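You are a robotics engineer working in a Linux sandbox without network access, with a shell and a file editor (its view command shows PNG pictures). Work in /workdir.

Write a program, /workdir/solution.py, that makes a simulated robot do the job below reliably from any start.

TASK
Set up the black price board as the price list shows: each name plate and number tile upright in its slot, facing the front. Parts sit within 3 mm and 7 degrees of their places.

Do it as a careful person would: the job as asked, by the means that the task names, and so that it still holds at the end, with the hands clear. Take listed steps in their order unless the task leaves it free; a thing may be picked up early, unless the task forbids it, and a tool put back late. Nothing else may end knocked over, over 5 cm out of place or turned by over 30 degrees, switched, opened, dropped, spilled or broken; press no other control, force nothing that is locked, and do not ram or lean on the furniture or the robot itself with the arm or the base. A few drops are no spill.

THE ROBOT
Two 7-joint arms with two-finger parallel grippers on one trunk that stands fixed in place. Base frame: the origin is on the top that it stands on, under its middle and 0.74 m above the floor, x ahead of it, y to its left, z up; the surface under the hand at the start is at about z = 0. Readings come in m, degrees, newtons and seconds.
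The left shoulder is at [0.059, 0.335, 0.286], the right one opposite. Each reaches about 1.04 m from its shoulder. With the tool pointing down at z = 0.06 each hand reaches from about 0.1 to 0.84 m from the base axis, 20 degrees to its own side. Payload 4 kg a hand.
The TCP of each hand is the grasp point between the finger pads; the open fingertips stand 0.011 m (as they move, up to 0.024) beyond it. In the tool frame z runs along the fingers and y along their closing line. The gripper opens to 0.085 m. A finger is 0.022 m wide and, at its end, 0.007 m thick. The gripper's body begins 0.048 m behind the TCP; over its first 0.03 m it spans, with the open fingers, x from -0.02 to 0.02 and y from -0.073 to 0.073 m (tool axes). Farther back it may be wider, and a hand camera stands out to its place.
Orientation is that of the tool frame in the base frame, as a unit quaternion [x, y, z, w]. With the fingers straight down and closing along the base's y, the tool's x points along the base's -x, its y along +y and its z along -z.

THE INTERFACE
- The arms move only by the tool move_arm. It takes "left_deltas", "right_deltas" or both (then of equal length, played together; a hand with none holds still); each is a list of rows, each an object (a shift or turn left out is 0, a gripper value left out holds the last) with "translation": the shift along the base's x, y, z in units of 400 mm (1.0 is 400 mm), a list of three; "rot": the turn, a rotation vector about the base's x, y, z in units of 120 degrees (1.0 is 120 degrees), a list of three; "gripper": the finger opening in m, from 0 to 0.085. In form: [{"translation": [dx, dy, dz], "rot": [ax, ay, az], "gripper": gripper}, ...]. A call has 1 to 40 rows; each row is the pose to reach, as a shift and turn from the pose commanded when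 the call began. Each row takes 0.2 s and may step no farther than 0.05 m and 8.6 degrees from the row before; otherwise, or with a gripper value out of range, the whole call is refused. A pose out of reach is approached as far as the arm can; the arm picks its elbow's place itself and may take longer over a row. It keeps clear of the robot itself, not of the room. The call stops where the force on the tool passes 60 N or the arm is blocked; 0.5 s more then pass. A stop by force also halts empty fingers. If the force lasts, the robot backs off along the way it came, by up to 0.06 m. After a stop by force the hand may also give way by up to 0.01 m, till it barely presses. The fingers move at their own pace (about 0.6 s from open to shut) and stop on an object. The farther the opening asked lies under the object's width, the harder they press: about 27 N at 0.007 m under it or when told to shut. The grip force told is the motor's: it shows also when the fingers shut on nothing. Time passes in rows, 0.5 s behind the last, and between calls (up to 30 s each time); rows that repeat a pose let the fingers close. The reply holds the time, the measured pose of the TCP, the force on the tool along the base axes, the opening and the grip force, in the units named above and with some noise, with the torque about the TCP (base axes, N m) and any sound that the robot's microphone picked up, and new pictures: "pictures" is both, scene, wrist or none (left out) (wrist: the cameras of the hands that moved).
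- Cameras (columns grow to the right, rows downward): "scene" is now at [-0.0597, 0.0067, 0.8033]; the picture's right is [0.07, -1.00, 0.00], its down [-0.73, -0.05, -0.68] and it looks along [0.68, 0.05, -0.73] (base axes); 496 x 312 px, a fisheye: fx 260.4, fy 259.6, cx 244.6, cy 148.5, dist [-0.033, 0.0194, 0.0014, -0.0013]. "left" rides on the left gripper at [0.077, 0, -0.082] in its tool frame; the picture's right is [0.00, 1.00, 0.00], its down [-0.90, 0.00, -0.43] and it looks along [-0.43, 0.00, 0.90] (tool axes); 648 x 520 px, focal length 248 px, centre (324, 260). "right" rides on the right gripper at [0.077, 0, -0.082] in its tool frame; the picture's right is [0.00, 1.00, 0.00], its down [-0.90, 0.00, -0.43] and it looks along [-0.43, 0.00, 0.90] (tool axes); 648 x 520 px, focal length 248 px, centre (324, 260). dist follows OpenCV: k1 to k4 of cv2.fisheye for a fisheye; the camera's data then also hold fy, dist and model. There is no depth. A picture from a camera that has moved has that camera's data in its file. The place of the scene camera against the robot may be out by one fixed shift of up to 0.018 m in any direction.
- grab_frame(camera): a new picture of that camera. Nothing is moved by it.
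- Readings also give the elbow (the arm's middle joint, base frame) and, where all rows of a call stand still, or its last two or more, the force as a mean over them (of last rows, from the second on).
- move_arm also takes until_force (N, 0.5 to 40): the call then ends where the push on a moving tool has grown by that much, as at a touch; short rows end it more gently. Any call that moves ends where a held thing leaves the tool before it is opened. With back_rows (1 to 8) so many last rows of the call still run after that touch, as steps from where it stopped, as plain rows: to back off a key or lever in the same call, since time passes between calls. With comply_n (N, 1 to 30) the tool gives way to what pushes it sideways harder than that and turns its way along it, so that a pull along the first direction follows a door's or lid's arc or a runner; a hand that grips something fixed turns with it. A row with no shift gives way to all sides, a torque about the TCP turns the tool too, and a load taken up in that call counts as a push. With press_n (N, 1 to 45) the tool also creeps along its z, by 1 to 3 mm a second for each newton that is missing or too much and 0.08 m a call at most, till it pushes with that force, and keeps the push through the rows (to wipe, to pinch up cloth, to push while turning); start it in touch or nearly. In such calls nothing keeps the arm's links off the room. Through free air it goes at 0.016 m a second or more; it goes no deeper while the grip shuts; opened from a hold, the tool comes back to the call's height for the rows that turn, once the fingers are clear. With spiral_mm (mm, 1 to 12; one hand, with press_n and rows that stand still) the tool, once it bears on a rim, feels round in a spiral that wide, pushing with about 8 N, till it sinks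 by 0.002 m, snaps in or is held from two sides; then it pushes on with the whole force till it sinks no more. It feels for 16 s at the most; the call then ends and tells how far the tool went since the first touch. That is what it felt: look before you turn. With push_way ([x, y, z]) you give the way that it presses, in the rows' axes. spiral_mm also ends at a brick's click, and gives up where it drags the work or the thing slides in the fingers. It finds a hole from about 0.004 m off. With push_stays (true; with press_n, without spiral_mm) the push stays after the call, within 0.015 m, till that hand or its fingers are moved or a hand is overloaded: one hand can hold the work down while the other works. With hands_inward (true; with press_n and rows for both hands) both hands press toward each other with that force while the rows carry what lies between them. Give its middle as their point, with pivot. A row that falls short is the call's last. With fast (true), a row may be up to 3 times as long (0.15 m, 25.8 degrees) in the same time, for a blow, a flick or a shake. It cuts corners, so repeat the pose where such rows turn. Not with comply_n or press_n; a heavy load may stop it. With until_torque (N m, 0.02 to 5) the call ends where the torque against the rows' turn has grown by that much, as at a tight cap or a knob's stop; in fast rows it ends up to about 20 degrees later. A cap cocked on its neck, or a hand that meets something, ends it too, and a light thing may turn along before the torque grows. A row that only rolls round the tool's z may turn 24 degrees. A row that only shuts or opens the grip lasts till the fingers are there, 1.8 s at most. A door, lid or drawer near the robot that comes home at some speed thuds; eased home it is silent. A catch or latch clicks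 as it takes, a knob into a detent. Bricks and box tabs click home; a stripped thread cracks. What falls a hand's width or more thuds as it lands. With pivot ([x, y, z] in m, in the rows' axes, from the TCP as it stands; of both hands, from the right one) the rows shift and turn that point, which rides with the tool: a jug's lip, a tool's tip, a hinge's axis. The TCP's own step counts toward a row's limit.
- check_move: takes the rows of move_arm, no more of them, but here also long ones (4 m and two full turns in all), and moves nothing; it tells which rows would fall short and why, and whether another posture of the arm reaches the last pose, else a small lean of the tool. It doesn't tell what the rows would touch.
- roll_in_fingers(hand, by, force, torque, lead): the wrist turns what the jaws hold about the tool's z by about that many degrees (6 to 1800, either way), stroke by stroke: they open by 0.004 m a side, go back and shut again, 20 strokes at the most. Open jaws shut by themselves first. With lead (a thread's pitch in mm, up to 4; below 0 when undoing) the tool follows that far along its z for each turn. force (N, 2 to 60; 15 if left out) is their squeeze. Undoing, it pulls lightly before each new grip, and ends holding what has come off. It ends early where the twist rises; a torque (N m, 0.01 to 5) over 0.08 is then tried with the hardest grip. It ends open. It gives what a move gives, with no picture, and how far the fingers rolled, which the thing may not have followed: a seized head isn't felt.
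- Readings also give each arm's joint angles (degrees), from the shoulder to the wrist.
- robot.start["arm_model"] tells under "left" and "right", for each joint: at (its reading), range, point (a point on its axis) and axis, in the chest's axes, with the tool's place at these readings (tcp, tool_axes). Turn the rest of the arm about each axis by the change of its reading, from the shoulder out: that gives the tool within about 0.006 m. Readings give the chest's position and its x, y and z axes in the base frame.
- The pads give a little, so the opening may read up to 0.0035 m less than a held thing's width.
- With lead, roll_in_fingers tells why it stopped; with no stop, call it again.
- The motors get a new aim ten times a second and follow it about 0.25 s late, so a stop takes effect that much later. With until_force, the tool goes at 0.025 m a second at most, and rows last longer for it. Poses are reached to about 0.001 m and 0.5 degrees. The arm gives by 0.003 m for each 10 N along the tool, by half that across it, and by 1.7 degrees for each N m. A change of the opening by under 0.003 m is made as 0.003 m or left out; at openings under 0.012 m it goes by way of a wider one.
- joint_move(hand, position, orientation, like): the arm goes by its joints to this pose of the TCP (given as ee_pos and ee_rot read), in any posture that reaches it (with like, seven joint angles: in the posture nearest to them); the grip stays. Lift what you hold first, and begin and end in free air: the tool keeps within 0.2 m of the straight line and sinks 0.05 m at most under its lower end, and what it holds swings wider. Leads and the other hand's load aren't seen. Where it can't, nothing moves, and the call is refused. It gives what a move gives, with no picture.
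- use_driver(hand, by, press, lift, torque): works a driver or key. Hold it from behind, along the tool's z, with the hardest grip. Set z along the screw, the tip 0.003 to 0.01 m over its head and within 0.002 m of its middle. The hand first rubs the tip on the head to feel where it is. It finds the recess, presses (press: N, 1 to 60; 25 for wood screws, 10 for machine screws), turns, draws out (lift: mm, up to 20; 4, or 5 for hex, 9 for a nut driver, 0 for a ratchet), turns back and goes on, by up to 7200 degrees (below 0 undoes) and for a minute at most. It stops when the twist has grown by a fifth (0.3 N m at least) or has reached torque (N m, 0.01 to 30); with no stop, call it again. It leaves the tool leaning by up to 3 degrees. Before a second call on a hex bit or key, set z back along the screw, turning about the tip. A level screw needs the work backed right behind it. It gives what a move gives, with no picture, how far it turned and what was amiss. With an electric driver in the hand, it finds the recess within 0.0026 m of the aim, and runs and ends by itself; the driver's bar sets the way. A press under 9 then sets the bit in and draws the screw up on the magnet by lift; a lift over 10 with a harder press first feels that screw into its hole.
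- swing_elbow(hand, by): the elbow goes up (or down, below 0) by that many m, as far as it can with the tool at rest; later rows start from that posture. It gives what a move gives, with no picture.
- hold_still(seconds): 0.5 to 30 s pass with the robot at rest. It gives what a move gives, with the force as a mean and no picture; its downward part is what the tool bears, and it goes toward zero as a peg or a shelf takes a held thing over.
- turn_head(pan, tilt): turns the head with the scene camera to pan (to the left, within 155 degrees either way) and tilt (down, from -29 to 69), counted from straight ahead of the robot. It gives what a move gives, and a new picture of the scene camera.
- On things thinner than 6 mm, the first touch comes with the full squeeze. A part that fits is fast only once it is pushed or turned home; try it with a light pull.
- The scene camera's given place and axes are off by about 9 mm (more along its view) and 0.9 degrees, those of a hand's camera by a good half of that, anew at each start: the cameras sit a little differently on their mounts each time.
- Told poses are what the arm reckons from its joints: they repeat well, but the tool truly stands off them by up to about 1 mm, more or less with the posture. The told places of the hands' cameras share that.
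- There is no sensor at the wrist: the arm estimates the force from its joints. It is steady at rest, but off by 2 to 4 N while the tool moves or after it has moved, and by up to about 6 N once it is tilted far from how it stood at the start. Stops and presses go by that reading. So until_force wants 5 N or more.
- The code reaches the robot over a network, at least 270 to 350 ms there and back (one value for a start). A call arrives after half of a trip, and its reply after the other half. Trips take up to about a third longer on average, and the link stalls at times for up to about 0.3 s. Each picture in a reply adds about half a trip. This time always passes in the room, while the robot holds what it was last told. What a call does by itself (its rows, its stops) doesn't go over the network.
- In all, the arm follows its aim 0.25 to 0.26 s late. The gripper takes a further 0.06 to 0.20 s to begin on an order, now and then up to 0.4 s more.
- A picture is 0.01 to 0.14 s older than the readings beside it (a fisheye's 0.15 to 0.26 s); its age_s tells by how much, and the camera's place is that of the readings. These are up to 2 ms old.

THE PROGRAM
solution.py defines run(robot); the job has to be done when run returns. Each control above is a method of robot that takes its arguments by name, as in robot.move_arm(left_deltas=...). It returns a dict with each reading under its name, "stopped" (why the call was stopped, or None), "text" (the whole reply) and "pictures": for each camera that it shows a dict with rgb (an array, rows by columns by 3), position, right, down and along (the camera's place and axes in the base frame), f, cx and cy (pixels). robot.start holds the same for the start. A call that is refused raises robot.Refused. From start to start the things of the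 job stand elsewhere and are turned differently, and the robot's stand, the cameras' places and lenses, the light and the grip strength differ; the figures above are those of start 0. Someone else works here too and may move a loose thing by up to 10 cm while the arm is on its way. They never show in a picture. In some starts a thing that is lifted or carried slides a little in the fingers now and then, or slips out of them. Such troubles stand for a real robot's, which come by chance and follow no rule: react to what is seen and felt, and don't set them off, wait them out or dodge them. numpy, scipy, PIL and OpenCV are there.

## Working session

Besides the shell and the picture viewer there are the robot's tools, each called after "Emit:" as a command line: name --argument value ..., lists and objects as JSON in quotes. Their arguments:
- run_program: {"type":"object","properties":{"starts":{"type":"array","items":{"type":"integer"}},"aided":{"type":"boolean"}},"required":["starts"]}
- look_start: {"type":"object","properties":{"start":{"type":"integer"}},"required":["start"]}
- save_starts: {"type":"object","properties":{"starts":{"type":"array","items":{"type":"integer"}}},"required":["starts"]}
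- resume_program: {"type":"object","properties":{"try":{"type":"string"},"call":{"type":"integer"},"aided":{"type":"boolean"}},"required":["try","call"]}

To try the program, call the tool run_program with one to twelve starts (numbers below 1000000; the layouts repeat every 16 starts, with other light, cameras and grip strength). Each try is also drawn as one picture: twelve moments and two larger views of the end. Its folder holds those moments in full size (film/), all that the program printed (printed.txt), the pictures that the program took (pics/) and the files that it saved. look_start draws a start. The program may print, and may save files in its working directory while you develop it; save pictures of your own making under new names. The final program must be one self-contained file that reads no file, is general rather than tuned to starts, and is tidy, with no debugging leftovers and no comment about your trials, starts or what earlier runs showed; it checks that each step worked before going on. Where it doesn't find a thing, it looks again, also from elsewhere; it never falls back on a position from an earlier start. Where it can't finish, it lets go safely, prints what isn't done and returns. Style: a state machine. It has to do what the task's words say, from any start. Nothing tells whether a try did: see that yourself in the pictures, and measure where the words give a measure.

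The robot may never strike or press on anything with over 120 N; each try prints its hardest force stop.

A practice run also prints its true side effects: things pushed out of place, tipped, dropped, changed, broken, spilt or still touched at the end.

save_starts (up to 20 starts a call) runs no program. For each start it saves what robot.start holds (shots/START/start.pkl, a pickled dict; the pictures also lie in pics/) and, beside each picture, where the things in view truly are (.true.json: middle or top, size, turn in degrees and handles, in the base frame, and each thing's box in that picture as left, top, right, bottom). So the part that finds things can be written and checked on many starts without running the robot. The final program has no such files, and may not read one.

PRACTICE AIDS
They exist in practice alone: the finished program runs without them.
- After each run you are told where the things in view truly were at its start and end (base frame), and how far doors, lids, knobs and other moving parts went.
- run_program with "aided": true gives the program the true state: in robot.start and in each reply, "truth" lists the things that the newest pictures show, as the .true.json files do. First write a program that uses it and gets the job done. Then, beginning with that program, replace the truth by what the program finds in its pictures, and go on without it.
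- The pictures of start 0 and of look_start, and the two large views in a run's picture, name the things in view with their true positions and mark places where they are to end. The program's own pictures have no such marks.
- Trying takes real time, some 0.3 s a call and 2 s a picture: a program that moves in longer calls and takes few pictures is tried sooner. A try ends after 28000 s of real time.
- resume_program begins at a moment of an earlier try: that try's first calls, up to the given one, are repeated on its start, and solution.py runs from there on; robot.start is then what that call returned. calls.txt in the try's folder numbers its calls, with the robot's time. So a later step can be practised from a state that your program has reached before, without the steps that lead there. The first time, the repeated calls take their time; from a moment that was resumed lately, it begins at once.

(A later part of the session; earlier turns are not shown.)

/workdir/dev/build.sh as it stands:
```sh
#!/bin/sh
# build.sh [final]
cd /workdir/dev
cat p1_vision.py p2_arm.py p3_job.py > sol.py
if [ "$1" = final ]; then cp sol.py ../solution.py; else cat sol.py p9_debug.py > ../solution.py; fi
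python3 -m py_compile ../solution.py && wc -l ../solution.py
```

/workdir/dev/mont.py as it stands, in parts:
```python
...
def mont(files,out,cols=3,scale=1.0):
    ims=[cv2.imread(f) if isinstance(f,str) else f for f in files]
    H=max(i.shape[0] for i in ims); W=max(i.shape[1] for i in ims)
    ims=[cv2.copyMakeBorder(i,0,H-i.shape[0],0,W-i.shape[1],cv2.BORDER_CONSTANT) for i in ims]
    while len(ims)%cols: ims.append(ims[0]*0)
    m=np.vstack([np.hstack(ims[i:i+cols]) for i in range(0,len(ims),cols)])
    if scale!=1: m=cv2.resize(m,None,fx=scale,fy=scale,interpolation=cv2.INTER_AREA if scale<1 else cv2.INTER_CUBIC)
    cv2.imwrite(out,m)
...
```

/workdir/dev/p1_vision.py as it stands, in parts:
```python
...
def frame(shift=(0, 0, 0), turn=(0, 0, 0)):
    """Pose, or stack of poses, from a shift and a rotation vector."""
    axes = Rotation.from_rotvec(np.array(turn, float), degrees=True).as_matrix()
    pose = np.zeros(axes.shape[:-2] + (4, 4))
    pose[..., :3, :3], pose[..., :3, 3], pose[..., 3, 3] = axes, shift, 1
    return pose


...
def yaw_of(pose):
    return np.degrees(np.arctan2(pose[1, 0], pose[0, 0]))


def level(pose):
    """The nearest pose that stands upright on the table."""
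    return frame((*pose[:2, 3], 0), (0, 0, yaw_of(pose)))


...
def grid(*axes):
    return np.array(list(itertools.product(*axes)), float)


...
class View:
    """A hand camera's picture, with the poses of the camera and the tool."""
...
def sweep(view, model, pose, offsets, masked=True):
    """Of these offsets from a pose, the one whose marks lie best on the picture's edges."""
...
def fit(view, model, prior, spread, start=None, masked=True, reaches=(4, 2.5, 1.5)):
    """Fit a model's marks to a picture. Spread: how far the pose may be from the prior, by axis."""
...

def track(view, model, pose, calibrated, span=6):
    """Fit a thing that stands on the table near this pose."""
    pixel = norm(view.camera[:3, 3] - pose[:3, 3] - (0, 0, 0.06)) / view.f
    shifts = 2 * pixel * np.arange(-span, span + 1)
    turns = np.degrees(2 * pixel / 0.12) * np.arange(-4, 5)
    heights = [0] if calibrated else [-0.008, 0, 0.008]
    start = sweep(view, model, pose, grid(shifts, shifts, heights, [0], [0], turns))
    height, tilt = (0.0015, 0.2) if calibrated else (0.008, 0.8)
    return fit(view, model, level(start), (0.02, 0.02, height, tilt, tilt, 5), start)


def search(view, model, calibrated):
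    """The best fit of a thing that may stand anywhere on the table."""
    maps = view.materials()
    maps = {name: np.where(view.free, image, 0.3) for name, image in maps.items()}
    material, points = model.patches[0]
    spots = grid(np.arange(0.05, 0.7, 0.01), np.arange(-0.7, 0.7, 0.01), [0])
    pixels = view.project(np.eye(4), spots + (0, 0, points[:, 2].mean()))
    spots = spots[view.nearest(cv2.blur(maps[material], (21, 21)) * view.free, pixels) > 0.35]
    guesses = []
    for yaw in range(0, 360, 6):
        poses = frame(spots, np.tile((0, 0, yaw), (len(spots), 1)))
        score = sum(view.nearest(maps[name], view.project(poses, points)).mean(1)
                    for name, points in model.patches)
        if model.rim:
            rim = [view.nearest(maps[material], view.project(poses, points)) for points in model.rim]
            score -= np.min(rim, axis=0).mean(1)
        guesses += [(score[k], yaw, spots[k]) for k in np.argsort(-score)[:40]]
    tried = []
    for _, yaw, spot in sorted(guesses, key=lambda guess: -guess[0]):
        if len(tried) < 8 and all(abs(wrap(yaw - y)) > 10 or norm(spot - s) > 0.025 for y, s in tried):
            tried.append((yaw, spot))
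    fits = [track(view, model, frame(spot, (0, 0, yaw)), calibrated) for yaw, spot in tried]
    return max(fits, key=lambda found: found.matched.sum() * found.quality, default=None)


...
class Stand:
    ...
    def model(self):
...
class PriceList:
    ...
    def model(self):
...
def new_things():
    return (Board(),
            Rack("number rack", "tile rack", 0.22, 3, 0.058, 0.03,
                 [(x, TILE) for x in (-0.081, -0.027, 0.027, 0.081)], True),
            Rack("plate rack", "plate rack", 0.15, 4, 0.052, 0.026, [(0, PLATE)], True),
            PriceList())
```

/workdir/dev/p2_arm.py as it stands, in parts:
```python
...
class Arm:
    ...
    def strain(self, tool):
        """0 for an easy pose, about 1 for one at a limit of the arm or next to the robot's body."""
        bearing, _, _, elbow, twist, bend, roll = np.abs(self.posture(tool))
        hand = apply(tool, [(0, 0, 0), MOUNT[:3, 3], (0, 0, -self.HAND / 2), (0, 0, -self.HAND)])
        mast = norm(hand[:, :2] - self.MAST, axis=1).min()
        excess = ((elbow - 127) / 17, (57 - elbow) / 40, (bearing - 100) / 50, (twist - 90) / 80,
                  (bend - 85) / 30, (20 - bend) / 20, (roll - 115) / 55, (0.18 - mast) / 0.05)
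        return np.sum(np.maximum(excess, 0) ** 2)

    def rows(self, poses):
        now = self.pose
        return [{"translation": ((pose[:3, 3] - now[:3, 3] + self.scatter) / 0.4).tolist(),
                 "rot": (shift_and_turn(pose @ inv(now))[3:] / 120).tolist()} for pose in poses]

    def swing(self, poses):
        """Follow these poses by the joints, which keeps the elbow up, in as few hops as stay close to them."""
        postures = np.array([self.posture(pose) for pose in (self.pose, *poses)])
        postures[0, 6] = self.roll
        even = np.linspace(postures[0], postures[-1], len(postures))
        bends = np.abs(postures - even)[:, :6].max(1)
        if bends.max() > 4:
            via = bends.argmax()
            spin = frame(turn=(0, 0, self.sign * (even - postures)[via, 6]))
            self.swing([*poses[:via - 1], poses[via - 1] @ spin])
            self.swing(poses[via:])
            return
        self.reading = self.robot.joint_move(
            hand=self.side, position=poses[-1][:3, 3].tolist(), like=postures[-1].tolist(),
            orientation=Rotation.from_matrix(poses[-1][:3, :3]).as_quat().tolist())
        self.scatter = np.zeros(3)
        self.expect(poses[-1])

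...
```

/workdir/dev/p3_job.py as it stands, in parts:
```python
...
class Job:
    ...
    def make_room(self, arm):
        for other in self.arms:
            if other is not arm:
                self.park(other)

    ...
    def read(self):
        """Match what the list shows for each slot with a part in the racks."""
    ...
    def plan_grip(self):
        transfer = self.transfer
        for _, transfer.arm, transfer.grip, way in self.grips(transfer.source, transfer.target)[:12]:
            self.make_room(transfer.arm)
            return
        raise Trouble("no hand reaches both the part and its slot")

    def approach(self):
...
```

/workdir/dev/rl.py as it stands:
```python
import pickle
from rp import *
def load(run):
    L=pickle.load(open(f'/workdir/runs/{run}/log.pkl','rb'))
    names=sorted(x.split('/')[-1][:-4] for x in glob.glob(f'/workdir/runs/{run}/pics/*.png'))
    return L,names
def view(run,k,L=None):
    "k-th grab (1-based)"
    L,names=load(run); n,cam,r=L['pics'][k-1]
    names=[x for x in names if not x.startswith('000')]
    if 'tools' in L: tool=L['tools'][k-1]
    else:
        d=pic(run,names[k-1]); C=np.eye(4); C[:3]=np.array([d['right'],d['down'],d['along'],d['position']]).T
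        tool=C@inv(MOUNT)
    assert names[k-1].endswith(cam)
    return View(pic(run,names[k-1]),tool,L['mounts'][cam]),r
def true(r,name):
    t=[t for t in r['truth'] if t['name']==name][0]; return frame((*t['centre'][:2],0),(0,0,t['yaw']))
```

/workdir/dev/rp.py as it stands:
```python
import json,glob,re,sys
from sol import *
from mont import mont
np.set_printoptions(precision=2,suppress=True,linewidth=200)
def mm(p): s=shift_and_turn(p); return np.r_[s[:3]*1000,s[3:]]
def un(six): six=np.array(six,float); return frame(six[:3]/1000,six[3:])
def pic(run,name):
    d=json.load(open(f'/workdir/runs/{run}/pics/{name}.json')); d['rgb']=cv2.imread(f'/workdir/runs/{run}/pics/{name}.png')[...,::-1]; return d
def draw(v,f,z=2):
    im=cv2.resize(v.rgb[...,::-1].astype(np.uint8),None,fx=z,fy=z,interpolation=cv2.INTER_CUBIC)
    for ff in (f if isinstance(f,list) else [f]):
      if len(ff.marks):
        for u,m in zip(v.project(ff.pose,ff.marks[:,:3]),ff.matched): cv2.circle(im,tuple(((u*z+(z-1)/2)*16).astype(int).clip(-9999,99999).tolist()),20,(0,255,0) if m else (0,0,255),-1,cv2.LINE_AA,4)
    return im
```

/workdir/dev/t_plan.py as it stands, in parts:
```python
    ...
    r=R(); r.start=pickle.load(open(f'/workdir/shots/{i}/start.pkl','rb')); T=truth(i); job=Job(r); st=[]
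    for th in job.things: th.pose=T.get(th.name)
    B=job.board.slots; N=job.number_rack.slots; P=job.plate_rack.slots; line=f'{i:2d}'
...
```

Emit:
run_program --starts '[0,4,10,11]' --aided true

```text
start 0: the program ran to its end; ended at 411 s after 196 calls; force stops 0; side effects: none; picture: runs/012_start0/film.png
truly, at the start (base frame, m): price board middle [0.347, -0.071, 0.062], turned -93.0 degrees; number zero tile middle [0.179, 0.314, 0.04], turned -58.0 degrees; number two tile middle [0.265, 0.177, 0.04], turned -58.0 degrees; number three tile middle [0.228, 0.345, 0.07], turned -58.0 degrees; number four tile middle [0.256, 0.299, 0.07], turned -58.0 degrees; number five tile middle [0.285, 0.253, 0.07], turned -58.0 degrees; number five tile middle [0.314, 0.208, 0.07], turned -58.0 degrees; number seven tile middle [0.306, 0.33, 0.1], turned -58.0 degrees; number eight tile middle [0.334, 0.284, 0.1], turned -58.0 degrees; number nine tile middle [0.363, 0.238, 0.1], turned -58.0 degrees; feta name plate middle [0.421, -0.387, 0.092], turned -90.0 degrees; gouda name plate middle [0.473, -0.387, 0.118], turned -90.0 degrees; brie name plate middle [0.317, -0.386, 0.04], turned -90.0 degrees; number six tile middle [0.277, 0.376, 0.1], turned -58.0 degrees; number rack middle [0.271, 0.276, 0.042], turned -58.0 degrees; number one tile middle [0.236, 0.222, 0.04], turned -58.0 degrees
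truly, at the end (base frame, m): price board middle [0.347, -0.071, 0.062], turned -93.0 degrees; number zero tile middle [0.179, 0.314, 0.04], turned -58.0 degrees; number two tile middle [0.265, 0.177, 0.04], turned -58.0 degrees; number three tile middle [0.285, -0.145, 0.04], turned -93.0 degrees; number four tile middle [0.256, 0.299, 0.07], turned -58.0 degrees; number five tile middle [0.285, 0.253, 0.07], turned -58.0 degrees; number five tile middle [0.288, -0.085, 0.04], turned -93.0 degrees; number seven tile middle [0.306, 0.33, 0.1], turned -58.0 degrees; number eight tile middle [0.334, 0.284, 0.1], turned -58.0 degrees; number nine tile middle [0.363, 0.238, 0.1], turned -58.0 degrees; feta name plate middle [0.294, 0.031, 0.04], turned -93.0 degrees; gouda name plate middle [0.352, 0.027, 0.07], turned -93.0 degrees; brie name plate middle [0.41, 0.024, 0.1], turned -93.0 degrees; number six tile middle [0.277, 0.376, 0.1], turned -58.0 degrees; edam bar middle [0.293, 0.825, 0.038], turned -90.0 degrees; cheddar bar middle [0.359, 0.825, 0.038], turned -90.0 degrees
APPROACH: it found no way there; nothing moved
APPROACH: it found no way there; nothing moved
APPROACH: it found no way there; nothing moved
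APPROACH: it found no way there; nothing moved
APPROACH: it found no way there; nothing moved
APPROACH: it found no way there; nothing moved
APPROACH: it found no way there; nothing moved

start 4: the program ran to its end; ended at 800 s after 359 calls; force stops 0; side effects: none; picture: runs/012_start4/film.png
truly, at the start (base frame, m): price board middle [0.319, 0.131, 0.062], turned -85.0 degrees; number zero tile middle [0.268, 0.602, 0.04], turned -126.0 degrees; number three tile middle [0.315, 0.568, 0.07], turned -126.0 degrees; number four tile middle [0.283, 0.524, 0.07], turned -126.0 degrees; number five tile middle [0.252, 0.481, 0.07], turned -126.0 degrees; number five tile middle [0.22, 0.437, 0.07], turned -126.0 degrees; number seven tile middle [0.33, 0.49, 0.1], turned -126.0 degrees; number eight tile middle [0.299, 0.447, 0.1], turned -126.0 degrees; number nine tile middle [0.267, 0.403, 0.1], turned -126.0 degrees; feta name plate middle [0.248, -0.164, 0.092], turned -90.0 degrees; gouda name plate middle [0.3, -0.164, 0.118], turned -90.0 degrees; brie name plate middle [0.144, -0.164, 0.04], turned -90.0 degrees; number six tile middle [0.362, 0.534, 0.1], turned -126.0 degrees; price list middle [0.589, 0.115, 0.133], turned -92.0 degrees; plate rack middle [0.222, -0.164, 0.051], turned -90.0 degrees; swiss name plate middle [0.196, -0.164, 0.066], turned -90.0 degrees
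truly, at the end (base frame, m): price board middle [0.319, 0.132, 0.062], turned -85.0 degrees; number zero tile middle [0.273, 0.003, 0.04], turned -85.0 degrees; number two tile middle [0.326, 0.054, 0.07], turned -85.0 degrees; number three tile middle [0.269, 0.049, 0.04], turned -84.0 degrees; number four tile middle [0.384, 0.059, 0.1], turned -84.0 degrees; number five tile middle [0.263, 0.109, 0.04], turned -84.0 degrees; number five tile middle [0.331, 0.007, 0.07], turned -85.0 degrees; number seven tile middle [0.379, 0.119, 0.1], turned -85.0 degrees; number eight tile middle [0.321, 0.114, 0.07], turned -84.0 degrees; number nine tile middle [0.388, 0.014, 0.1], turned -85.0 degrees; feta name plate middle [0.253, 0.224, 0.04], turned -85.0 degrees; gouda name plate middle [0.311, 0.23, 0.07], turned -85.0 degrees; brie name plate middle [0.369, 0.234, 0.1], turned -85.0 degrees; number six tile middle [0.362, 0.534, 0.1], turned -126.0 degrees; number one tile middle [0.236, 0.558, 0.04], turned -126.0 degrees; number one tile middle [0.205, 0.515, 0.04], turned -126.0 degrees
[1.   0.95 0.93 0.98 1.   0.96 0.94 0.93 1.   0.98 0.97 0.95]

start 10: the program ran to its end; ended at 557 s after 272 calls; force stops 0; side effects: none; picture: runs/012_start10/film.png
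truly, at the start (base frame, m): price board middle [0.3, -0.165, 0.062], turned -94.0 degrees; number zero tile middle [0.138, 0.24, 0.04], turned -83.0 degrees; number two tile middle [0.159, 0.08, 0.04], turned -83.0 degrees; number three tile middle [0.196, 0.248, 0.07], turned -83.0 degrees; number four tile middle [0.203, 0.194, 0.07], turned -83.0 degrees; number five tile middle [0.209, 0.141, 0.07], turned -83.0 degrees; number five tile middle [0.216, 0.087, 0.07], turned -83.0 degrees; number seven tile middle [0.26, 0.201, 0.1], turned -83.0 degrees; number eight tile middle [0.267, 0.148, 0.1], turned -83.0 degrees; number nine tile middle [0.274, 0.094, 0.1], turned -83.0 degrees; feta name plate middle [0.278, -0.444, 0.092], turned -91.0 degrees; gouda name plate middle [0.33, -0.445, 0.118], turned -91.0 degrees; brie name plate middle [0.174, -0.443, 0.04], turned -91.0 degrees; price list middle [0.575, -0.262, 0.133], turned -80.0 degrees; number six tile middle [0.254, 0.255, 0.1], turned -83.0 degrees; plate rack middle [0.252, -0.444, 0.051], turned -91.0 degrees
truly, at the end (base frame, m): price board middle [0.3, -0.165, 0.062], turned -94.0 degrees; number zero tile middle [0.138, 0.24, 0.04], turned -83.0 degrees; number two tile middle [0.159, 0.08, 0.04], turned -83.0 degrees; number three tile middle [0.238, -0.24, 0.04], turned -94.0 degrees; number four tile middle [0.203, 0.194, 0.07], turned -83.0 degrees; number five tile middle [0.209, 0.141, 0.07], turned -83.0 degrees; number five tile middle [0.242, -0.18, 0.04], turned -93.0 degrees; number seven tile middle [0.26, 0.201, 0.1], turned -83.0 degrees; number eight tile middle [0.267, 0.148, 0.1], turned -83.0 degrees; number nine tile middle [0.274, 0.094, 0.1], turned -83.0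 degrees; feta name plate middle [0.231, -0.065, 0.054], turned -95.0 degrees; gouda name plate middle [0.307, -0.067, 0.07], turned -94.0 degrees; brie name plate middle [0.365, -0.072, 0.1], turned -94.0 degrees; edam bar middle [0.293, 0.725, 0.038], turned -90.0 degrees; swiss name plate middle [0.226, -0.444, 0.066], turned -91.0 degrees; cheddar bar middle [0.359, 0.725, 0.038], turned -90.0 degrees
AIM: the part met something above its slot
APPROACH: it found no way there; nothing moved
APPROACH: it found no way there; nothing moved
APPROACH: it found no way there; nothing moved
APPROACH: it found no way there; nothing moved
APPROACH: it found no way there; nothing moved
APPROACH: it found no way there; nothing moved

start 11: the program ran to its end; ended at 681 s after 310 calls; force stops 0; side effects: price digit7 is still touched; picture: runs/012_start11/film.png
truly, at the start (base frame, m): price board middle [0.248, -0.133, 0.062], turned 2.0 degrees; number zero tile middle [0.274, 0.242, 0.04], turned -100.0 degrees; number two tile middle [0.246, 0.082, 0.04], turned -100.0 degrees; number three tile middle [0.331, 0.232, 0.07], turned -100.0 degrees; number four tile middle [0.321, 0.179, 0.07], turned -100.0 degrees; number five tile middle [0.312, 0.126, 0.07], turned -100.0 degrees; number five tile middle [0.303, 0.072, 0.07], turned -100.0 degrees; number seven tile middle [0.379, 0.169, 0.1], turned -100.0 degrees; number eight tile middle [0.369, 0.116, 0.1], turned -100.0 degrees; number nine tile middle [0.36, 0.062, 0.1], turned -100.0 degrees; feta name plate middle [0.384, -0.356, 0.092], turned -83.0 degrees; gouda name plate middle [0.436, -0.35, 0.118], turned -83.0 degrees; brie name plate middle [0.281, -0.369, 0.04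], turned -83.0 degrees; number six tile middle [0.388, 0.222, 0.1], turned -100.0 degrees; price list middle [0.581, 0.021, 0.133], turned -96.0 degrees; number rack middle [0.317, 0.152, 0.042], turned -100.0 degrees
truly, at the end (base frame, m): price board middle [0.248, -0.133, 0.062], turned 2.0 degrees; number zero tile middle [0.375, -0.185, 0.04], turned 2.0 degrees; number two tile middle [0.326, -0.129, 0.07], turned 2.0 degrees; number three tile middle [0.328, -0.187, 0.04], turned 2.0 degrees; number four tile middle [0.321, 0.179, 0.07], turned -100.0 degrees; number five tile middle [0.269, -0.19, 0.04], turned 2.0 degrees; number five tile middle [0.2, 0.641, 0.329], turned 65.0 degrees; number seven tile middle [0.379, 0.169, 0.1], turned -100.0 degrees; number eight tile middle [0.265, -0.132, 0.07], turned 2.0 degrees; number nine tile middle [0.36, 0.062, 0.1], turned -100.0 degrees; feta name plate middle [0.152, -0.195, 0.04], turned 2.0 degrees; gouda name plate middle [0.15, -0.137, 0.07], turned 3.0 degrees; brie name plate middle [0.148, -0.079, 0.1], turned 2.0 degrees; cheddar bar middle [0.359, 0.825, 0.038], turned -90.0 degrees; swiss name plate middle [0.333, -0.363, 0.066], turned -83.0 degrees
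AIM: the price board was not where it had been
CARRY: the price board was not where it had been
AIM: the price board was not where it had been
AIM: the price board was not where it had been
AIM: the price board was not where it had been
AIM: the price board was not where it had been
AIM: the price board was not where it had been
```

```bash
cd /workdir/runs; f(){ sed -E 's/ +/ /g' | cut -c1-200; }; grep -B9 -m1 'TROUBLE APP' 012_start0/debug.txt | f; echo; grep -B9 -m1 'TROUBLE APP' 012_start10/debug.txt | f; echo;  grep -B26 -A32 -m1 'TROUBLE AIM' 012_start10/debug.txt | f; echo; grep -B14 -A6 -m1 'TROUBLE AIM' 012_start11/debug.txt | f; grep -c SPIRAL 012*/debug.txt
```

```text
 #174 pic right 40
 sight price board True q0=0.87 qmax=0.87 n=1 [346.71 -70.81 -93.09] [-0.18 -0.3 0.74 -0.1 -0.03 -0.09]
 part q=0.81 53 57 [-0.08 -0.2 0.05 -0.84 -0.32 0.99]
CHOOSE cpu=12 
APPROACH cpu=12 (0, -0.081, '->', 0, 0.124)
 grip right [ 0. 0. 32. 0. -0. 0.]
 #175 t=381.5 join right 0 [0.2583, -0.0318, 0.1902] w 0.0242 F [1.1, -0.6, -0.1] j [ 53 12 0 117 -6 46 59] 
 #176 t=383.6 join right 0 [0.223, 0.1215, 0.1901] w 0.0242 F [0.2, -3.4, 0.5] j [69 28 0 93 -2 57 52] 
 #177 t=385.8 join right 0 [0.1957, 0.2375, 0.1899] w 0.0242 F [1.3, 1.2, -0.2] j [76 42 1 67 -1 70 47] 
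TROUBLE APPROACH Refused('it found no way there; nothing moved')

 #238 t=519.1 join left 0 [0.2053, 0.5254, 0.3383] w 0.0241 F [0.6, -1.2, -0.7] j [-54 -9 0 109 0 80 6] 
 #239 t=520.9 join left 0 [0.1999, 0.6407, 0.3594] w 0.0241 F [0.5, -0.7, -0.3] j [-58 4 8 93 0 83 1] 
 grip right [ 0. 0. 32. 0. -0. 0.]
 #240 t=522.9 join right 0 [0.1892, -0.4872, 0.3297] w 0.0241 F [-0.4, -0.5, -1.7] j [-54 -15 -2 114 -1 80 3] 
 #241 t=524.7 join right 0 [0.1838, -0.4108, 0.3149] w 0.0241 F [0.3, -0.7, -0.8] j [-34 -23 0 122 0 81 3] 
 #242 t=527.8 join right 0 [0.1754, -0.2962, 0.2933] w 0.0241 F [-0.4, -0.3, -0.6] j [ 15 -27 -1 127 0 79 6] 
 #243 t=530.0 join right 0 [0.1702, -0.2191, 0.2781] w 0.0241 F [-0.2, -0.6, -1.4] j [ 44 -20 -1 127 0 73 9] 
 #244 t=532.2 join right 0 [0.1595, -0.0661, 0.2493] w 0.0241 F [0.9, -1.1, -1.7] j [ 68 1 -2 117 0 62 11] 
 #245 t=534.0 join right 0 [0.1495, 0.0872, 0.2189] w 0.0241 F [-0.3, -1.0, -1.9] j [79 21 2 97 0 62 14] 
TROUBLE APPROACH Refused('it found no way there; nothing moved')

 #90 t=225.9 join right 0 [0.1967, -0.1558, 0.2069] w 0.0234 F [0.1, 0.0, -0.4] j [ 55 -6 0 133 3 51 18] 
 #91 t=227.6 join right 0 [0.212, -0.2089, 0.2035] w 0.0234 F [0.2, 1.4, -1.4] j [ 40 -11 0 137 2 50 7] 
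 #92 t=230.0 join right 0 [0.234, -0.2874, 0.1991] w 0.0234 F [0.5, 0.1, -0.2] j [ 8 -14 0 140 -4 49 -12] 
 #93 t=232.2 join right 0 [0.256, -0.3673, 0.1946] w 0.0234 F [0.3, -0.4, -1.2] j [-20 -6 2 136 -8 50 -32] 
 #94 t=234.1 join right 0 [0.2781, -0.4455, 0.1897] w 0.0234 F [0.6, 0.0, -0.5] j [-35 5 1 127 -8 54 -49] 
 #95 pic right 17
 sight plate rack True q0=0.80 qmax=0.80 n=1 [ 251.78 -443.55 -90.71] [-0.45 -0.22 -0.29 -0.03 0.21 0.29]
PICK cpu=9 
 #96 t=237.0 move right 8 [0.2781, -0.4457, 0.1533] w 0.0234 F [0.2, -0.6, -1.1] j [-35 9 2 131 -10 45 -47] 
 err [ 0.27 0.4 -0.27] [-0.18 0.11 -0.01]
 #97 pic right 18
 sight plate rack True q0=0.80 qmax=0.80 n=1 [ 251.45 -443.52 -90.52] [-0.47 -0.56 -0.51 -0.04 0.14 0.48]
 #98 t=239.5 move right 6 [0.278, -0.4461, 0.1241] w 0.0234 F [-0.8, -0.1, -0.3] j [-35 14 1 134 -11 38 -45] 
 err [ 0.49 -0.38 0.75] [-0.11 -0.07 -0.21]
 #99 t=241.2 move right 3 [0.278, -0.4462, 0.1243] w 0.008 F [-0.7, -0.1, -0.2] j [-36 14 1 133 -12 38 -44] 
 #100 t=242.8 move right 4 [0.2782, -0.4462, 0.1424] w 0.008 F [-0.4, -0.9, -1.4] j [-36 11 2 132 -11 43 -46] 
CARRY cpu=9 
 #101 t=244.6 move right 5 [0.2787, -0.446, 0.2304] w 0.008 F [-0.2, -0.8, -1.7] j [-34 1 2 122 -8 62 -50] 
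 #102 t=247.8 join right 0 [0.2633, -0.2558, 0.2298] w 0.008 F [0.0, -1.2, -0.2] j [ 6 -9 -2 130 -10 57 -95] 
 #103 t=251.1 join right 0 [0.248, -0.0669, 0.2301] w 0.008 F [0.9, -1.2, -1.4] j [ 47 3 -3 119 -6 51 -140] 
 #104 pic right 19
 sight price board True q0=0.94 qmax=0.94 n=1 [ 299.96 -165.48 -93.52] [ 0.48 -0.01 -0.16 -0.16 0. 0.48]
AIM cpu=9 
 #105 t=252.5 move right 1 [0.2319, -0.0656, 0.2302] w 0.008 F [-0.6, -1.2, -1.0] j [ 49 2 -4 120 -5 51 -143] 
 #106 t=255.2 move right 27 [0.2325, -0.0652, 0.1803] w 0.0 F [1.6, -0.5, -1.0] j [ 49 7 -4 126 -6 40 -143] stopped in row 11 (right hand): the held thing left the tool; the commanded pose is now the 
 err [ 0.24 -0.02 81.62] [-0.19 -0.05 -0.33]
TROUBLE AIM Trouble('the part met something above its slot')
 #107 t=257.2 move right 3 [0.2323, -0.0653, 0.1801] w 0.0241 F [1.5, -0.5, -1.0] j [ 49 7 -4 126 -6 40 -143] 
CHOOSE cpu=9 
APPROACH cpu=9 (3, 0, '->', 1, -0.098)
 grip right [ 0. 0. 32. 0. -0. 0.]
 #108 t=258.2 move right 1 [0.2318, -0.0657, 0.19] w 0.0241 F [0.7, -0.9, -1.0] j [ 49 6 -4 125 -6 42 -143] 
 #109 t=262.4 join right 0 [0.2561, -0.1606, 0.1903] w 0.0241 F [0.2, 0.0, -1.6] j [ 39 -1 -2 132 0 43 -78] 
 #110 t=266.6 join right 0 [0.2806, -0.2554, 0.1898] w 0.0241 F [0.3, 0.1, 0.2] j [ 21 -3 1 134 2 45 -14] 
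 #111 t=274.0 join right 0 [0.3296, -0.445, 0.1902] w 0.0241 F [-0.4, 0.2, -0.6] j [-23 7 0 123 0 50 114] 
 #112 pic right 20
 sight plate rack True q0=0.72 qmax=0.72 n=1 [ 252.48 -444.41 -90.69] [ 0.4 0.49 0.02 0.03 -0.13 0.31]
PICK cpu=9 
 #113 t=275.9 move right 3 [0.3305, -0.4442, 0.18] w 0.0241 F [-0.1, -0.3, -1.1] j [-22 8 0 124 0 47 112] 
 err [ 0.13 0.75 -0.07] [-0.12 0.12 0.28]
 #114 pic right 21
 sight plate rack True q0=0.77 qmax=0.77 n=1 [ 252.53 -444.32 -90.62] [ 0.31 0.54 -0.04 0.03 0.01 0.38]
 #115 t=278.5 move right 7 [0.3303, -0.4449, 0.1499] w 0.0241 F [-0.1, -0.7, -0.3] j [-23 12 0 127 0 41 112] 
 err [-0.15 0.29 -0.1 ] [-0.25 0.11 -0.35]
 #116 t=280.3 move right 3 [0.3303, -0.4446, 0.1501] w 0.008 F [-0.1, -0.5, 0.0] j [-23 12 0 127 0 41 113] 
 #117 t=281.9 move right 4 [0.3298, -0.4446, 0.1678] w 0.008 F [-0.7, -0.6, -1.8] j [-23 10 0 125 0 45 112] 
CARRY cpu=9 
 #118 t=283.5 move right 4 [0.3293, -0.4445, 0.2301] w 0.008 F [0.3, -0.1, -1.2] j [-23 4 0 118 0 58 112] 
 #119 t=286.3 join right 0 [0.3178, -0.2557, 0.2297] w 0.008 F [0.6, -1.6, -0.8] j [ -2 1 -18 121 0 58 76] 
 #120 t=289.3 join right 0 [0.306, -0.0677, 0.2297] w 0.008 F [-0.1, -0.9, -1.6] j [ 45 12 -2 108 0 60 39] 
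 #121 pic right 22
 sight price board True q0=0.87 qmax=0.87 n=1 [ 301.36 -165.89 -93.11] [ 0.8 1.42 -1.1 -0.25 -0.03 0.89]
AIM cpu=9 
 #122 t=290.8 move right 1 [0.2915, -0.0664, 0.2303] w 0.008 F [0.0, -0.8, -2.3] j [ 46 11 -3 109 1 60 37] 
 #123 t=295.8 move right 21 [0.2914, -0.0666, 0.1266] w 0.008 F [1.3, -0.6, -0.3] j [ 46 21 -3 119 2 40 36] 
 err [ 0.12 0.26 -0.22] [ 0.11 -0.05 -0.1 ]
 #124 pic right 23
 part q=0.82 71 77 [-0.2 0.18 0.06 -0.24 -0.52 -0.33]
 part q=0.82 71 77 [-0.15 0.18 -0.01 -0.24 -0.62 -0.33]

 #227 t=493.2 move left 4 [0.37, 0.1149, 0.1499] w 0.0081 F [-1.4, -1.2, -1.7] j [ 36 21 2 113 -1 46 -114] 
CARRY cpu=13 
 #228 t=495.0 move left 5 [0.3702, 0.1148, 0.2298] w 0.0081 F [-0.4, -1.4, -0.8] j [ 37 14 2 105 -1 61 -114] 
 #229 t=507.4 join left 0 [0.2667, -0.1314, 0.2301] w 0.0081 F [-0.9, -0.5, 0.4] j [ 63 30 -4 80 2 70 110] 
 #230 pic left 52
 sight price board True q0=0.91 qmax=0.91 n=1 [ 248.12 -132.69 2.55] [ 0.13 0.31 -0.65 -0.13 0.02 0.55]
AIM cpu=13 
 #231 t=509.1 move left 1 [0.2666, -0.1477, 0.2299] w 0.0081 F [0.2, 0.8, -1.2] j [ 64 32 -4 77 2 71 110] 
 #232 t=514.2 move left 21 [0.267, -0.1473, 0.1274] w 0.0081 F [-0.2, -0.4, 0.2] j [ 64 39 -4 86 2 55 110] 
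 err [-0.38 0.25 0.09] [-0.19 0.2 -0.25]
 #233 pic left 53
 part q=0.63 41 45 [ 0.74 0.56 0. 0.06 -0.08 0.94]
 part q=0.63 41 45 [ 0.07 0.56 0.76 0.06 -1.29 0.99]
 sight price board False q0=0.13 qmax=0.13 n=9 
TROUBLE AIM Trouble('the price board was not where it had been')
CARRY cpu=14 
 #234 t=517.4 move left 6 [0.267, -0.1471, 0.2303] w 0.0081 F [-0.4, -1.1, -1.2] j [ 64 32 -3 77 2 71 109] 
 #235 t=518.6 join left 0 [0.2663, -0.1315, 0.2301] w 0.0081 F [-0.5, -2.0, 0.2] j [ 64 30 -4 80 2 70 110] 
 #236 pic left 54
 sight price board True q0=0.89 qmax=0.89 n=1 [ 248.16 -132.38 2.57] [ 0.18 0.61 -0.54 -0.16 0.03 0.57]
AIM cpu=14 
012_start0/debug.txt:0
012_start10/debug.txt:0
012_start11/debug.txt:0
012_start4/debug.txt:2
```

```bash
cd /workdir/dev; cat >> rl.py <<'E'
def sight(run,s):
    "view and thing of a logged sighting"
    L,names=load(run); names=[x for x in names if not x.startswith('000')]
    v=View(pic(run,names[s['k']-1]),L['tools'][s['k']-1],s['mount']); v.free=np.unpackbits(s['free']).reshape(v.free.shape)
    th=[t for t in new_things() if t.name==s['name']][0]; th.pose=s['prior']
    for sl,f in zip(getattr(th,'slots',[]),s['filled']): sl.filled=f
    return v,th
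E
cat > t1.py <<'E'
from rl import *
ims=[]
run='012_start11'; L,_=load(run)
for s in L['sights']:
  if s['k']==53:
    v,B=sight(run,s); m=B.model(); T=B.pose
    f=track(v,m,T,True); print(f.quality,mm(inv(T)@f.pose))
    f0=fit(v,m,T,(0.02,0.02,0.0015,.2,.2,5)); print('  direct',f0.quality,mm(inv(T)@f0.pose))
    ims+=[draw(v,f,2),draw(v,f0,2)]
mont(ims,'m.png',2,0.7)
E
python3 t1.py
```

```text
0.13333333333333333 [ 3.03  0.52  1.05  0.16 -0.01  0.09]
  direct 0.8235294117647058 [ 0.01  0.48  1.06  0.14 -0.    0.07]
```

View /workdir/dev/m.png

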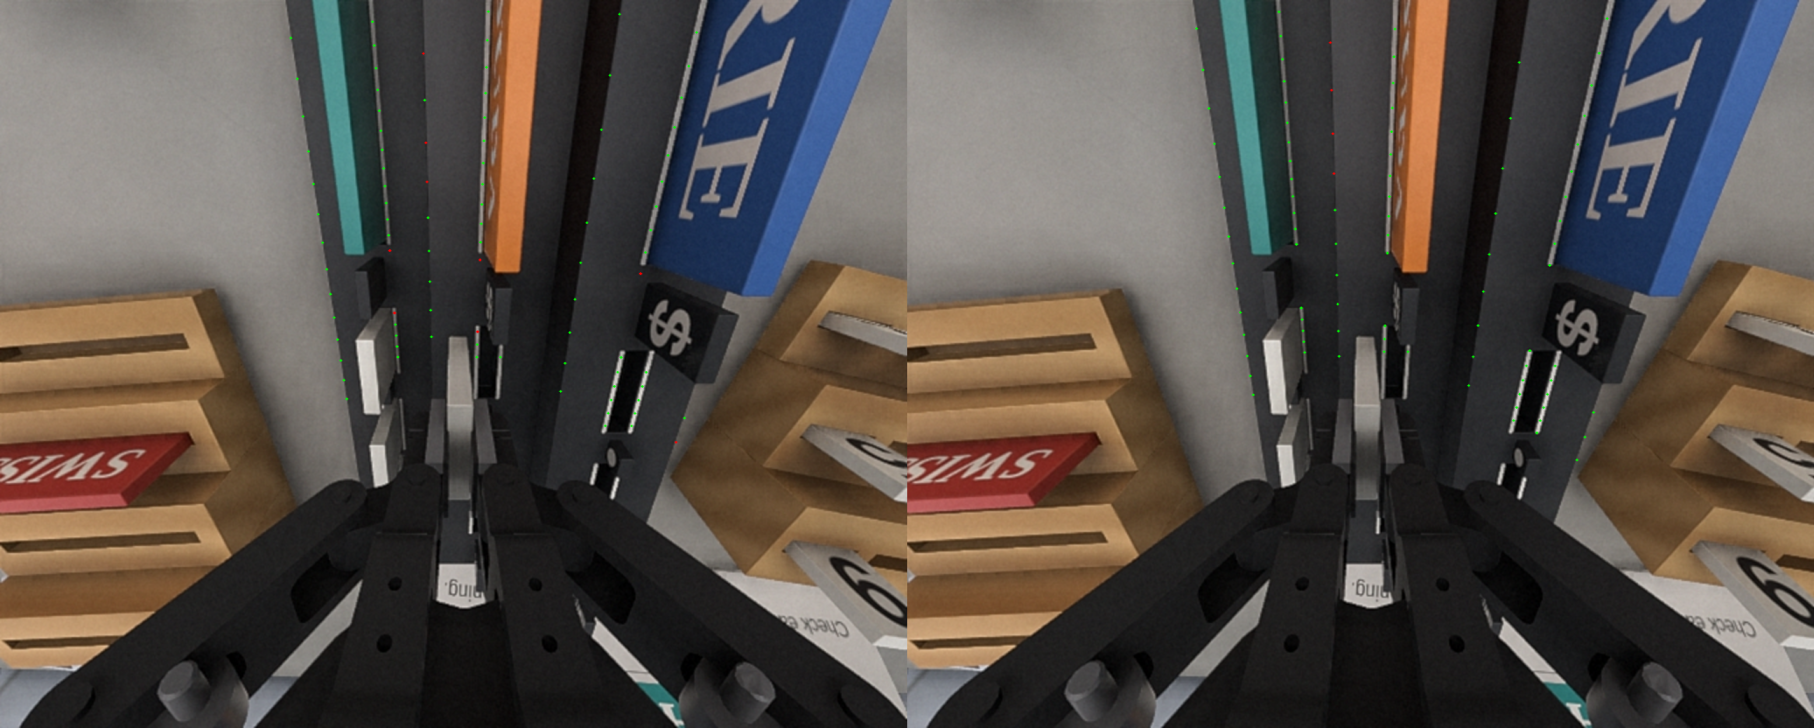

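```bash
cd /workdir/dev; python3 - <<'E'
s=open('p1_vision.py').read()
s=s.replace('''    start = sweep(view, model, pose, grid(shifts, shifts, heights, [0], [0], turns))
    height, tilt = (0.0015, 0.2) if calibrated else (0.008, 0.8)
    return fit(view, model, level(start), (0.02, 0.02, height, tilt, tilt, 5), start)
''','''    starts = pose, sweep(view, model, pose, grid(shifts, shifts, heights, [0], [0], turns))
    height, tilt = (0.0015, 0.2) if calibrated else (0.008, 0.8)
    return best_fit(fit(view, model, level(start), (0.02, 0.02, height, tilt, tilt, 5), start) for start in starts)
''')
s=s.replace('''    fits = [track(view, model, frame(spot, (0, 0, yaw)), calibrated) for yaw, spot in tried]
    return max(fits, key=lambda found: found.matched.sum() * found.quality, default=None)
''','''    return best_fit(track(view, model, frame(spot, (0, 0, yaw)), calibrated) for yaw, spot in tried)
''')
s=s.replace('''def track(view''','''def best_fit(fits):
    return max(fits, key=lambda found: found.matched.sum() * found.quality, default=None)


def track(view''')
open('p1_vision.py','w').write(s)
s=open('p2_arm.py').read()
s=s.replace('''        mast = norm(hand[:, :2] - self.MAST, axis=1).min()
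''','''        mast, neighbour = (norm(hand[:, :2] - post, axis=1).min() for post in (self.MAST, self.shoulder[:2] * (1, -1)))
''')
s=s.replace("(roll - 115) / 55, (0.18 - mast) / 0.05)","(roll - 115) / 55,\n                  (0.18 - mast) / 0.05, (0.14 - neighbour) / 0.04)")
s=s.replace('''    def swing(self''','''    def reaches(self, tool):
        """Whether the arm gets to a pose in some posture that keeps clear of the robot."""
        text = self.robot.check_move(**{f"{self.side}_deltas": self.rows([tool])})["text"]
        return "fall short" not in text or "another posture" in text

    def swing(self''')
open('p2_arm.py','w').write(s)
s=open('p3_job.py').read()
s=s.replace('''            self.make_room(transfer.arm)
            return
''','''            self.make_room(transfer.arm)
            if transfer.arm.reaches(way[1]) and transfer.arm.reaches(way[-1]):
                return
''')
open('p3_job.py','w').write(s)
E
./build.sh; sed -i 's/^    for th in job.things: th.pose=T.get(th.name)/&\n    for a in job.arms: a.reaches=lambda t:True/' t_plan.py; python3 t_plan.py | grep -v hops
cat > t_sight.py <<'E'
from rl import *
for run in sys.argv[1:]:
    L,_=load(run); out={}
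    for s in L['sights']:
        if s['prior'] is None or not s['calibrated']: continue
        v,th=sight(run,s); f=track(v,th.model(),th.pose,True)
        out.setdefault((th.name,s['state']),[]).append((f.quality,*mm(f.pose)[[0,1,2]],yaw_of(f.pose)))
    for name in ('price board','number rack','plate rack'):
        A=[(k[1],np.array(v)) for k,v in out.items() if k[0]==name]; med=np.median(np.vstack([a for _,a in A]),0)
        for st,a in A: print(run,name,st,len(a),'qmin %.2f'%a[:,0].min(),'maxdev',np.abs(a-med).max(0)[1:],'rms',np.sqrt(((a-med)**2).mean(0))[1:])
E
python3 t_sight.py 012_start4 012_start11
```

```text
1156 ../solution.py
 0 r-0/0.0 r-0/0.0 r+16/0.2 r-0/0.1 r--8/0.6 r+0/0.9 l+8/0.0 l+8/0.1 l+0/0.1 l+8/0.1 r--8/0.1 r--8/0.1 
 1 r-0/0.0 r-0/0.0 l-24/0.3 r-0/0.2 l+-8/0.7 r--16/0.2 l+0/0.0 l+8/0.1 r-0/0.1 r-8/0.2 l+0/0.1 r--16/0.0 r-0/0.0 
 2 r-0/0.1 r-0/0.0 r+24/0.3 l+8/0.1 l+-8/0.1 l-24/0.4 l+0/0.0 r-0/0.1 l+0/0.0 l+0/0.0 l+0/0.2 l+0/0.0 
 3 r+16/0.4 r-0/0.1 r+24/0.2 l+8/0.0 l+16/0.2 r--8/0.1 l+0/0.0 l+0/0.0 l+8/0.0 l+0/0.0 l+0/0.0 r--8/0.1 r-0/0.0 
 4 r-8/0.1 r-0/0.0 l+0/0.1 l-8/0.4 l-8/0.2 l-16/0.2 l-8/0.0 l-24/0.1 l-24/0.0 l-8/0.0 l-8/0.0 l-16/0.0 
 5 r-8/0.1 r-0/0.0 l+0/0.1 l+8/0.0 l+0/0.0 l+8/0.0 l+0/0.0 l+0/0.1 l+0/0.0 l+0/0.0 l+0/0.0 l+0/0.0 
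 6 r+8/0.2 r+8/0.0 r+16/0.0 l+0/0.0 l+0/0.6 r-0/0.0 l+-16/0.0 l+0/0.0 l+-8/0.1 r+0/0.2 r-0/0.0 r-0/0.0 r-0/0.0 
 7 l+0/0.3 l+0/0.1 l+0/0.9 r--16/0.1 l+-8/0.2 l-24/0.2 l+0/0.0 r--8/0.0 r--8/0.1 l+0/0.0 l+-8/0.4 l+0/0.0 
 8 r+0/0.5 r+8/0.1 r+16/0.0 l+8/0.1 r-0/0.0 l+-8/0.0 r--8/0.1 l+-8/0.1 l+0/0.0 l+0/0.4 l+-8/0.3 r-0/0.0 r-8/0.0 r-8/0.1 
 9 r-0/0.0 r-0/0.0 r+24/0.3 l+0/0.2 l+0/0.0 l+-8/0.6 l+0/0.0 r-8/0.0 l+0/0.1 l+0/0.0 l+-8/0.1 l+-8/0.0 
10 r+8/0.3 r-0/0.0 r+24/0.5 l+8/0.1 r--8/0.1 l+0/0.0 r+16/1.0 l+-8/0.0 l+0/0.1 l+0/0.3 l+-8/0.4 r-0/0.0 r-0/0.0 r-0/0.0 
11 r+8/0.0 l+0/0.0 r+16/0.3 r+24/0.2 l-0/0.0 l+8/0.0 l+16/0.5 l-0/0.0 l+0/0.0 l+0/0.0 l-0/0.0 l+0/0.0 l+0/0.0 
12 r+8/0.1 r-8/0.1 r+0/0.4 r+16/0.2 l+-8/0.5 l+0/1.1 r-8/0.8 l+-8/1.1 l+0/0.0 l+0/0.1 l+-8/0.1 l+0/0.0 l+0/0.4 l+-16/0.0 
13 r-0/0.0 r-0/0.0 r+16/0.3 l+0/0.0 l+0/0.0 l+0/0.2 l+0/0.0 l+0/0.0 l+-8/0.0 l+0/0.0 l+0/0.0 l+-8/0.0 
14 r-0/0.0 r-0/0.0 l-24/0.2 r--8/0.0 r--16/0.4 r--8/0.4 l+0/0.0 r-0/0.0 r-0/0.0 l+8/0.0 r--8/0.1 r--8/0.0 
15 r-0/0.1 r-0/0.0 r+24/0.2 r-8/0.0 r-0/0.5 r-0/0.6 r-0/0.0 r-0/0.0 r-0/0.0 r-0/0.0 r-0/0.0 r-0/0.0 
012_start4 price board CARRY 12 qmin 0.89 maxdev [0.47 0.84 0.63 0.09] rms [0.25 0.37 0.37 0.05]
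012_start4 price board AIM 12 qmin 0.73 maxdev [0.76 1.13 0.51 0.13] rms [0.3  0.44 0.32 0.07]
012_start4 price board RELEASE 12 qmin 0.83 maxdev [0.96 0.7  1.2  0.15] rms [0.4  0.35 0.57 0.08]
012_start4 price board INSPECT 1 qmin 0.95 maxdev [0.73 0.78 0.32 0.05] rms [0.73 0.78 0.32 0.05]
012_start4 number rack READ 5 qmin 0.95 maxdev [0.4  0.32 0.28 0.14] rms [0.2  0.21 0.18 0.08]
012_start4 number rack APPROACH 9 qmin 0.86 maxdev [0.59 0.63 0.45 0.23] rms [0.28 0.38 0.2  0.1 ]
012_start4 number rack PICK 9 qmin 0.73 maxdev [0.85 0.74 0.85 0.28] rms [0.46 0.34 0.36 0.13]
012_start4 plate rack READ 1 qmin 0.51 maxdev [0.99 0.95 0.59 0.02] rms [0.99 0.95 0.59 0.02]
012_start4 plate rack APPROACH 3 qmin 0.75 maxdev [0.41 0.79 0.36 0.09] rms [0.25 0.47 0.21 0.06]
012_start4 plate rack PICK 3 qmin 0.72 maxdev [0.19 0.41 0.6  0.04] rms [0.15 0.29 0.35 0.03]
012_start11 price board CARRY 17 qmin 0.78 maxdev [0.83 1.05 0.85 0.57] rms [0.5  0.5  0.52 0.22]
012_start11 price board AIM 15 qmin 0.62 maxdev [0.74 1.03 0.58 0.49] rms [0.37 0.56 0.33 0.22]
012_start11 price board RELEASE 9 qmin 0.78 maxdev [0.59 0.96 0.94 0.47] rms [0.35 0.59 0.48 0.27]
012_start11 price board APPROACH 1 qmin 0.87 maxdev [0.   0.52 0.57 0.09] rms [0.   0.52 0.57 0.09]
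012_start11 price board PICK 1 qmin 0.86 maxdev [0.1  0.6  0.22 0.11] rms [0.1  0.6  0.22 0.11]
012_start11 number rack READ 1 qmin 0.94 maxdev [0.21 0.95 0.14 0.41] rms [0.21 0.95 0.14 0.41]
012_start11 number rack APPROACH 6 qmin 0.88 maxdev [0.62 0.97 0.45 0.34] rms [0.32 0.55 0.23 0.18]
012_start11 number rack PICK 6 qmin 0.80 maxdev [0.41 0.91 0.54 0.18] rms [0.25 0.53 0.27 0.1 ]
012_start11 plate rack READ 1 qmin 0.92 maxdev [0.07 1.35 0.06 0.  ] rms [0.07 1.35 0.06 0.  ]
012_start11 plate rack APPROACH 3 qmin 0.81 maxdev [0.61 0.68 0.31 0.05] rms [0.4  0.57 0.18 0.04]
012_start11 plate rack PICK 3 qmin 0.74 maxdev [0.46 0.7  0.24 0.2 ] rms [0.29 0.43 0.2  0.12]
```

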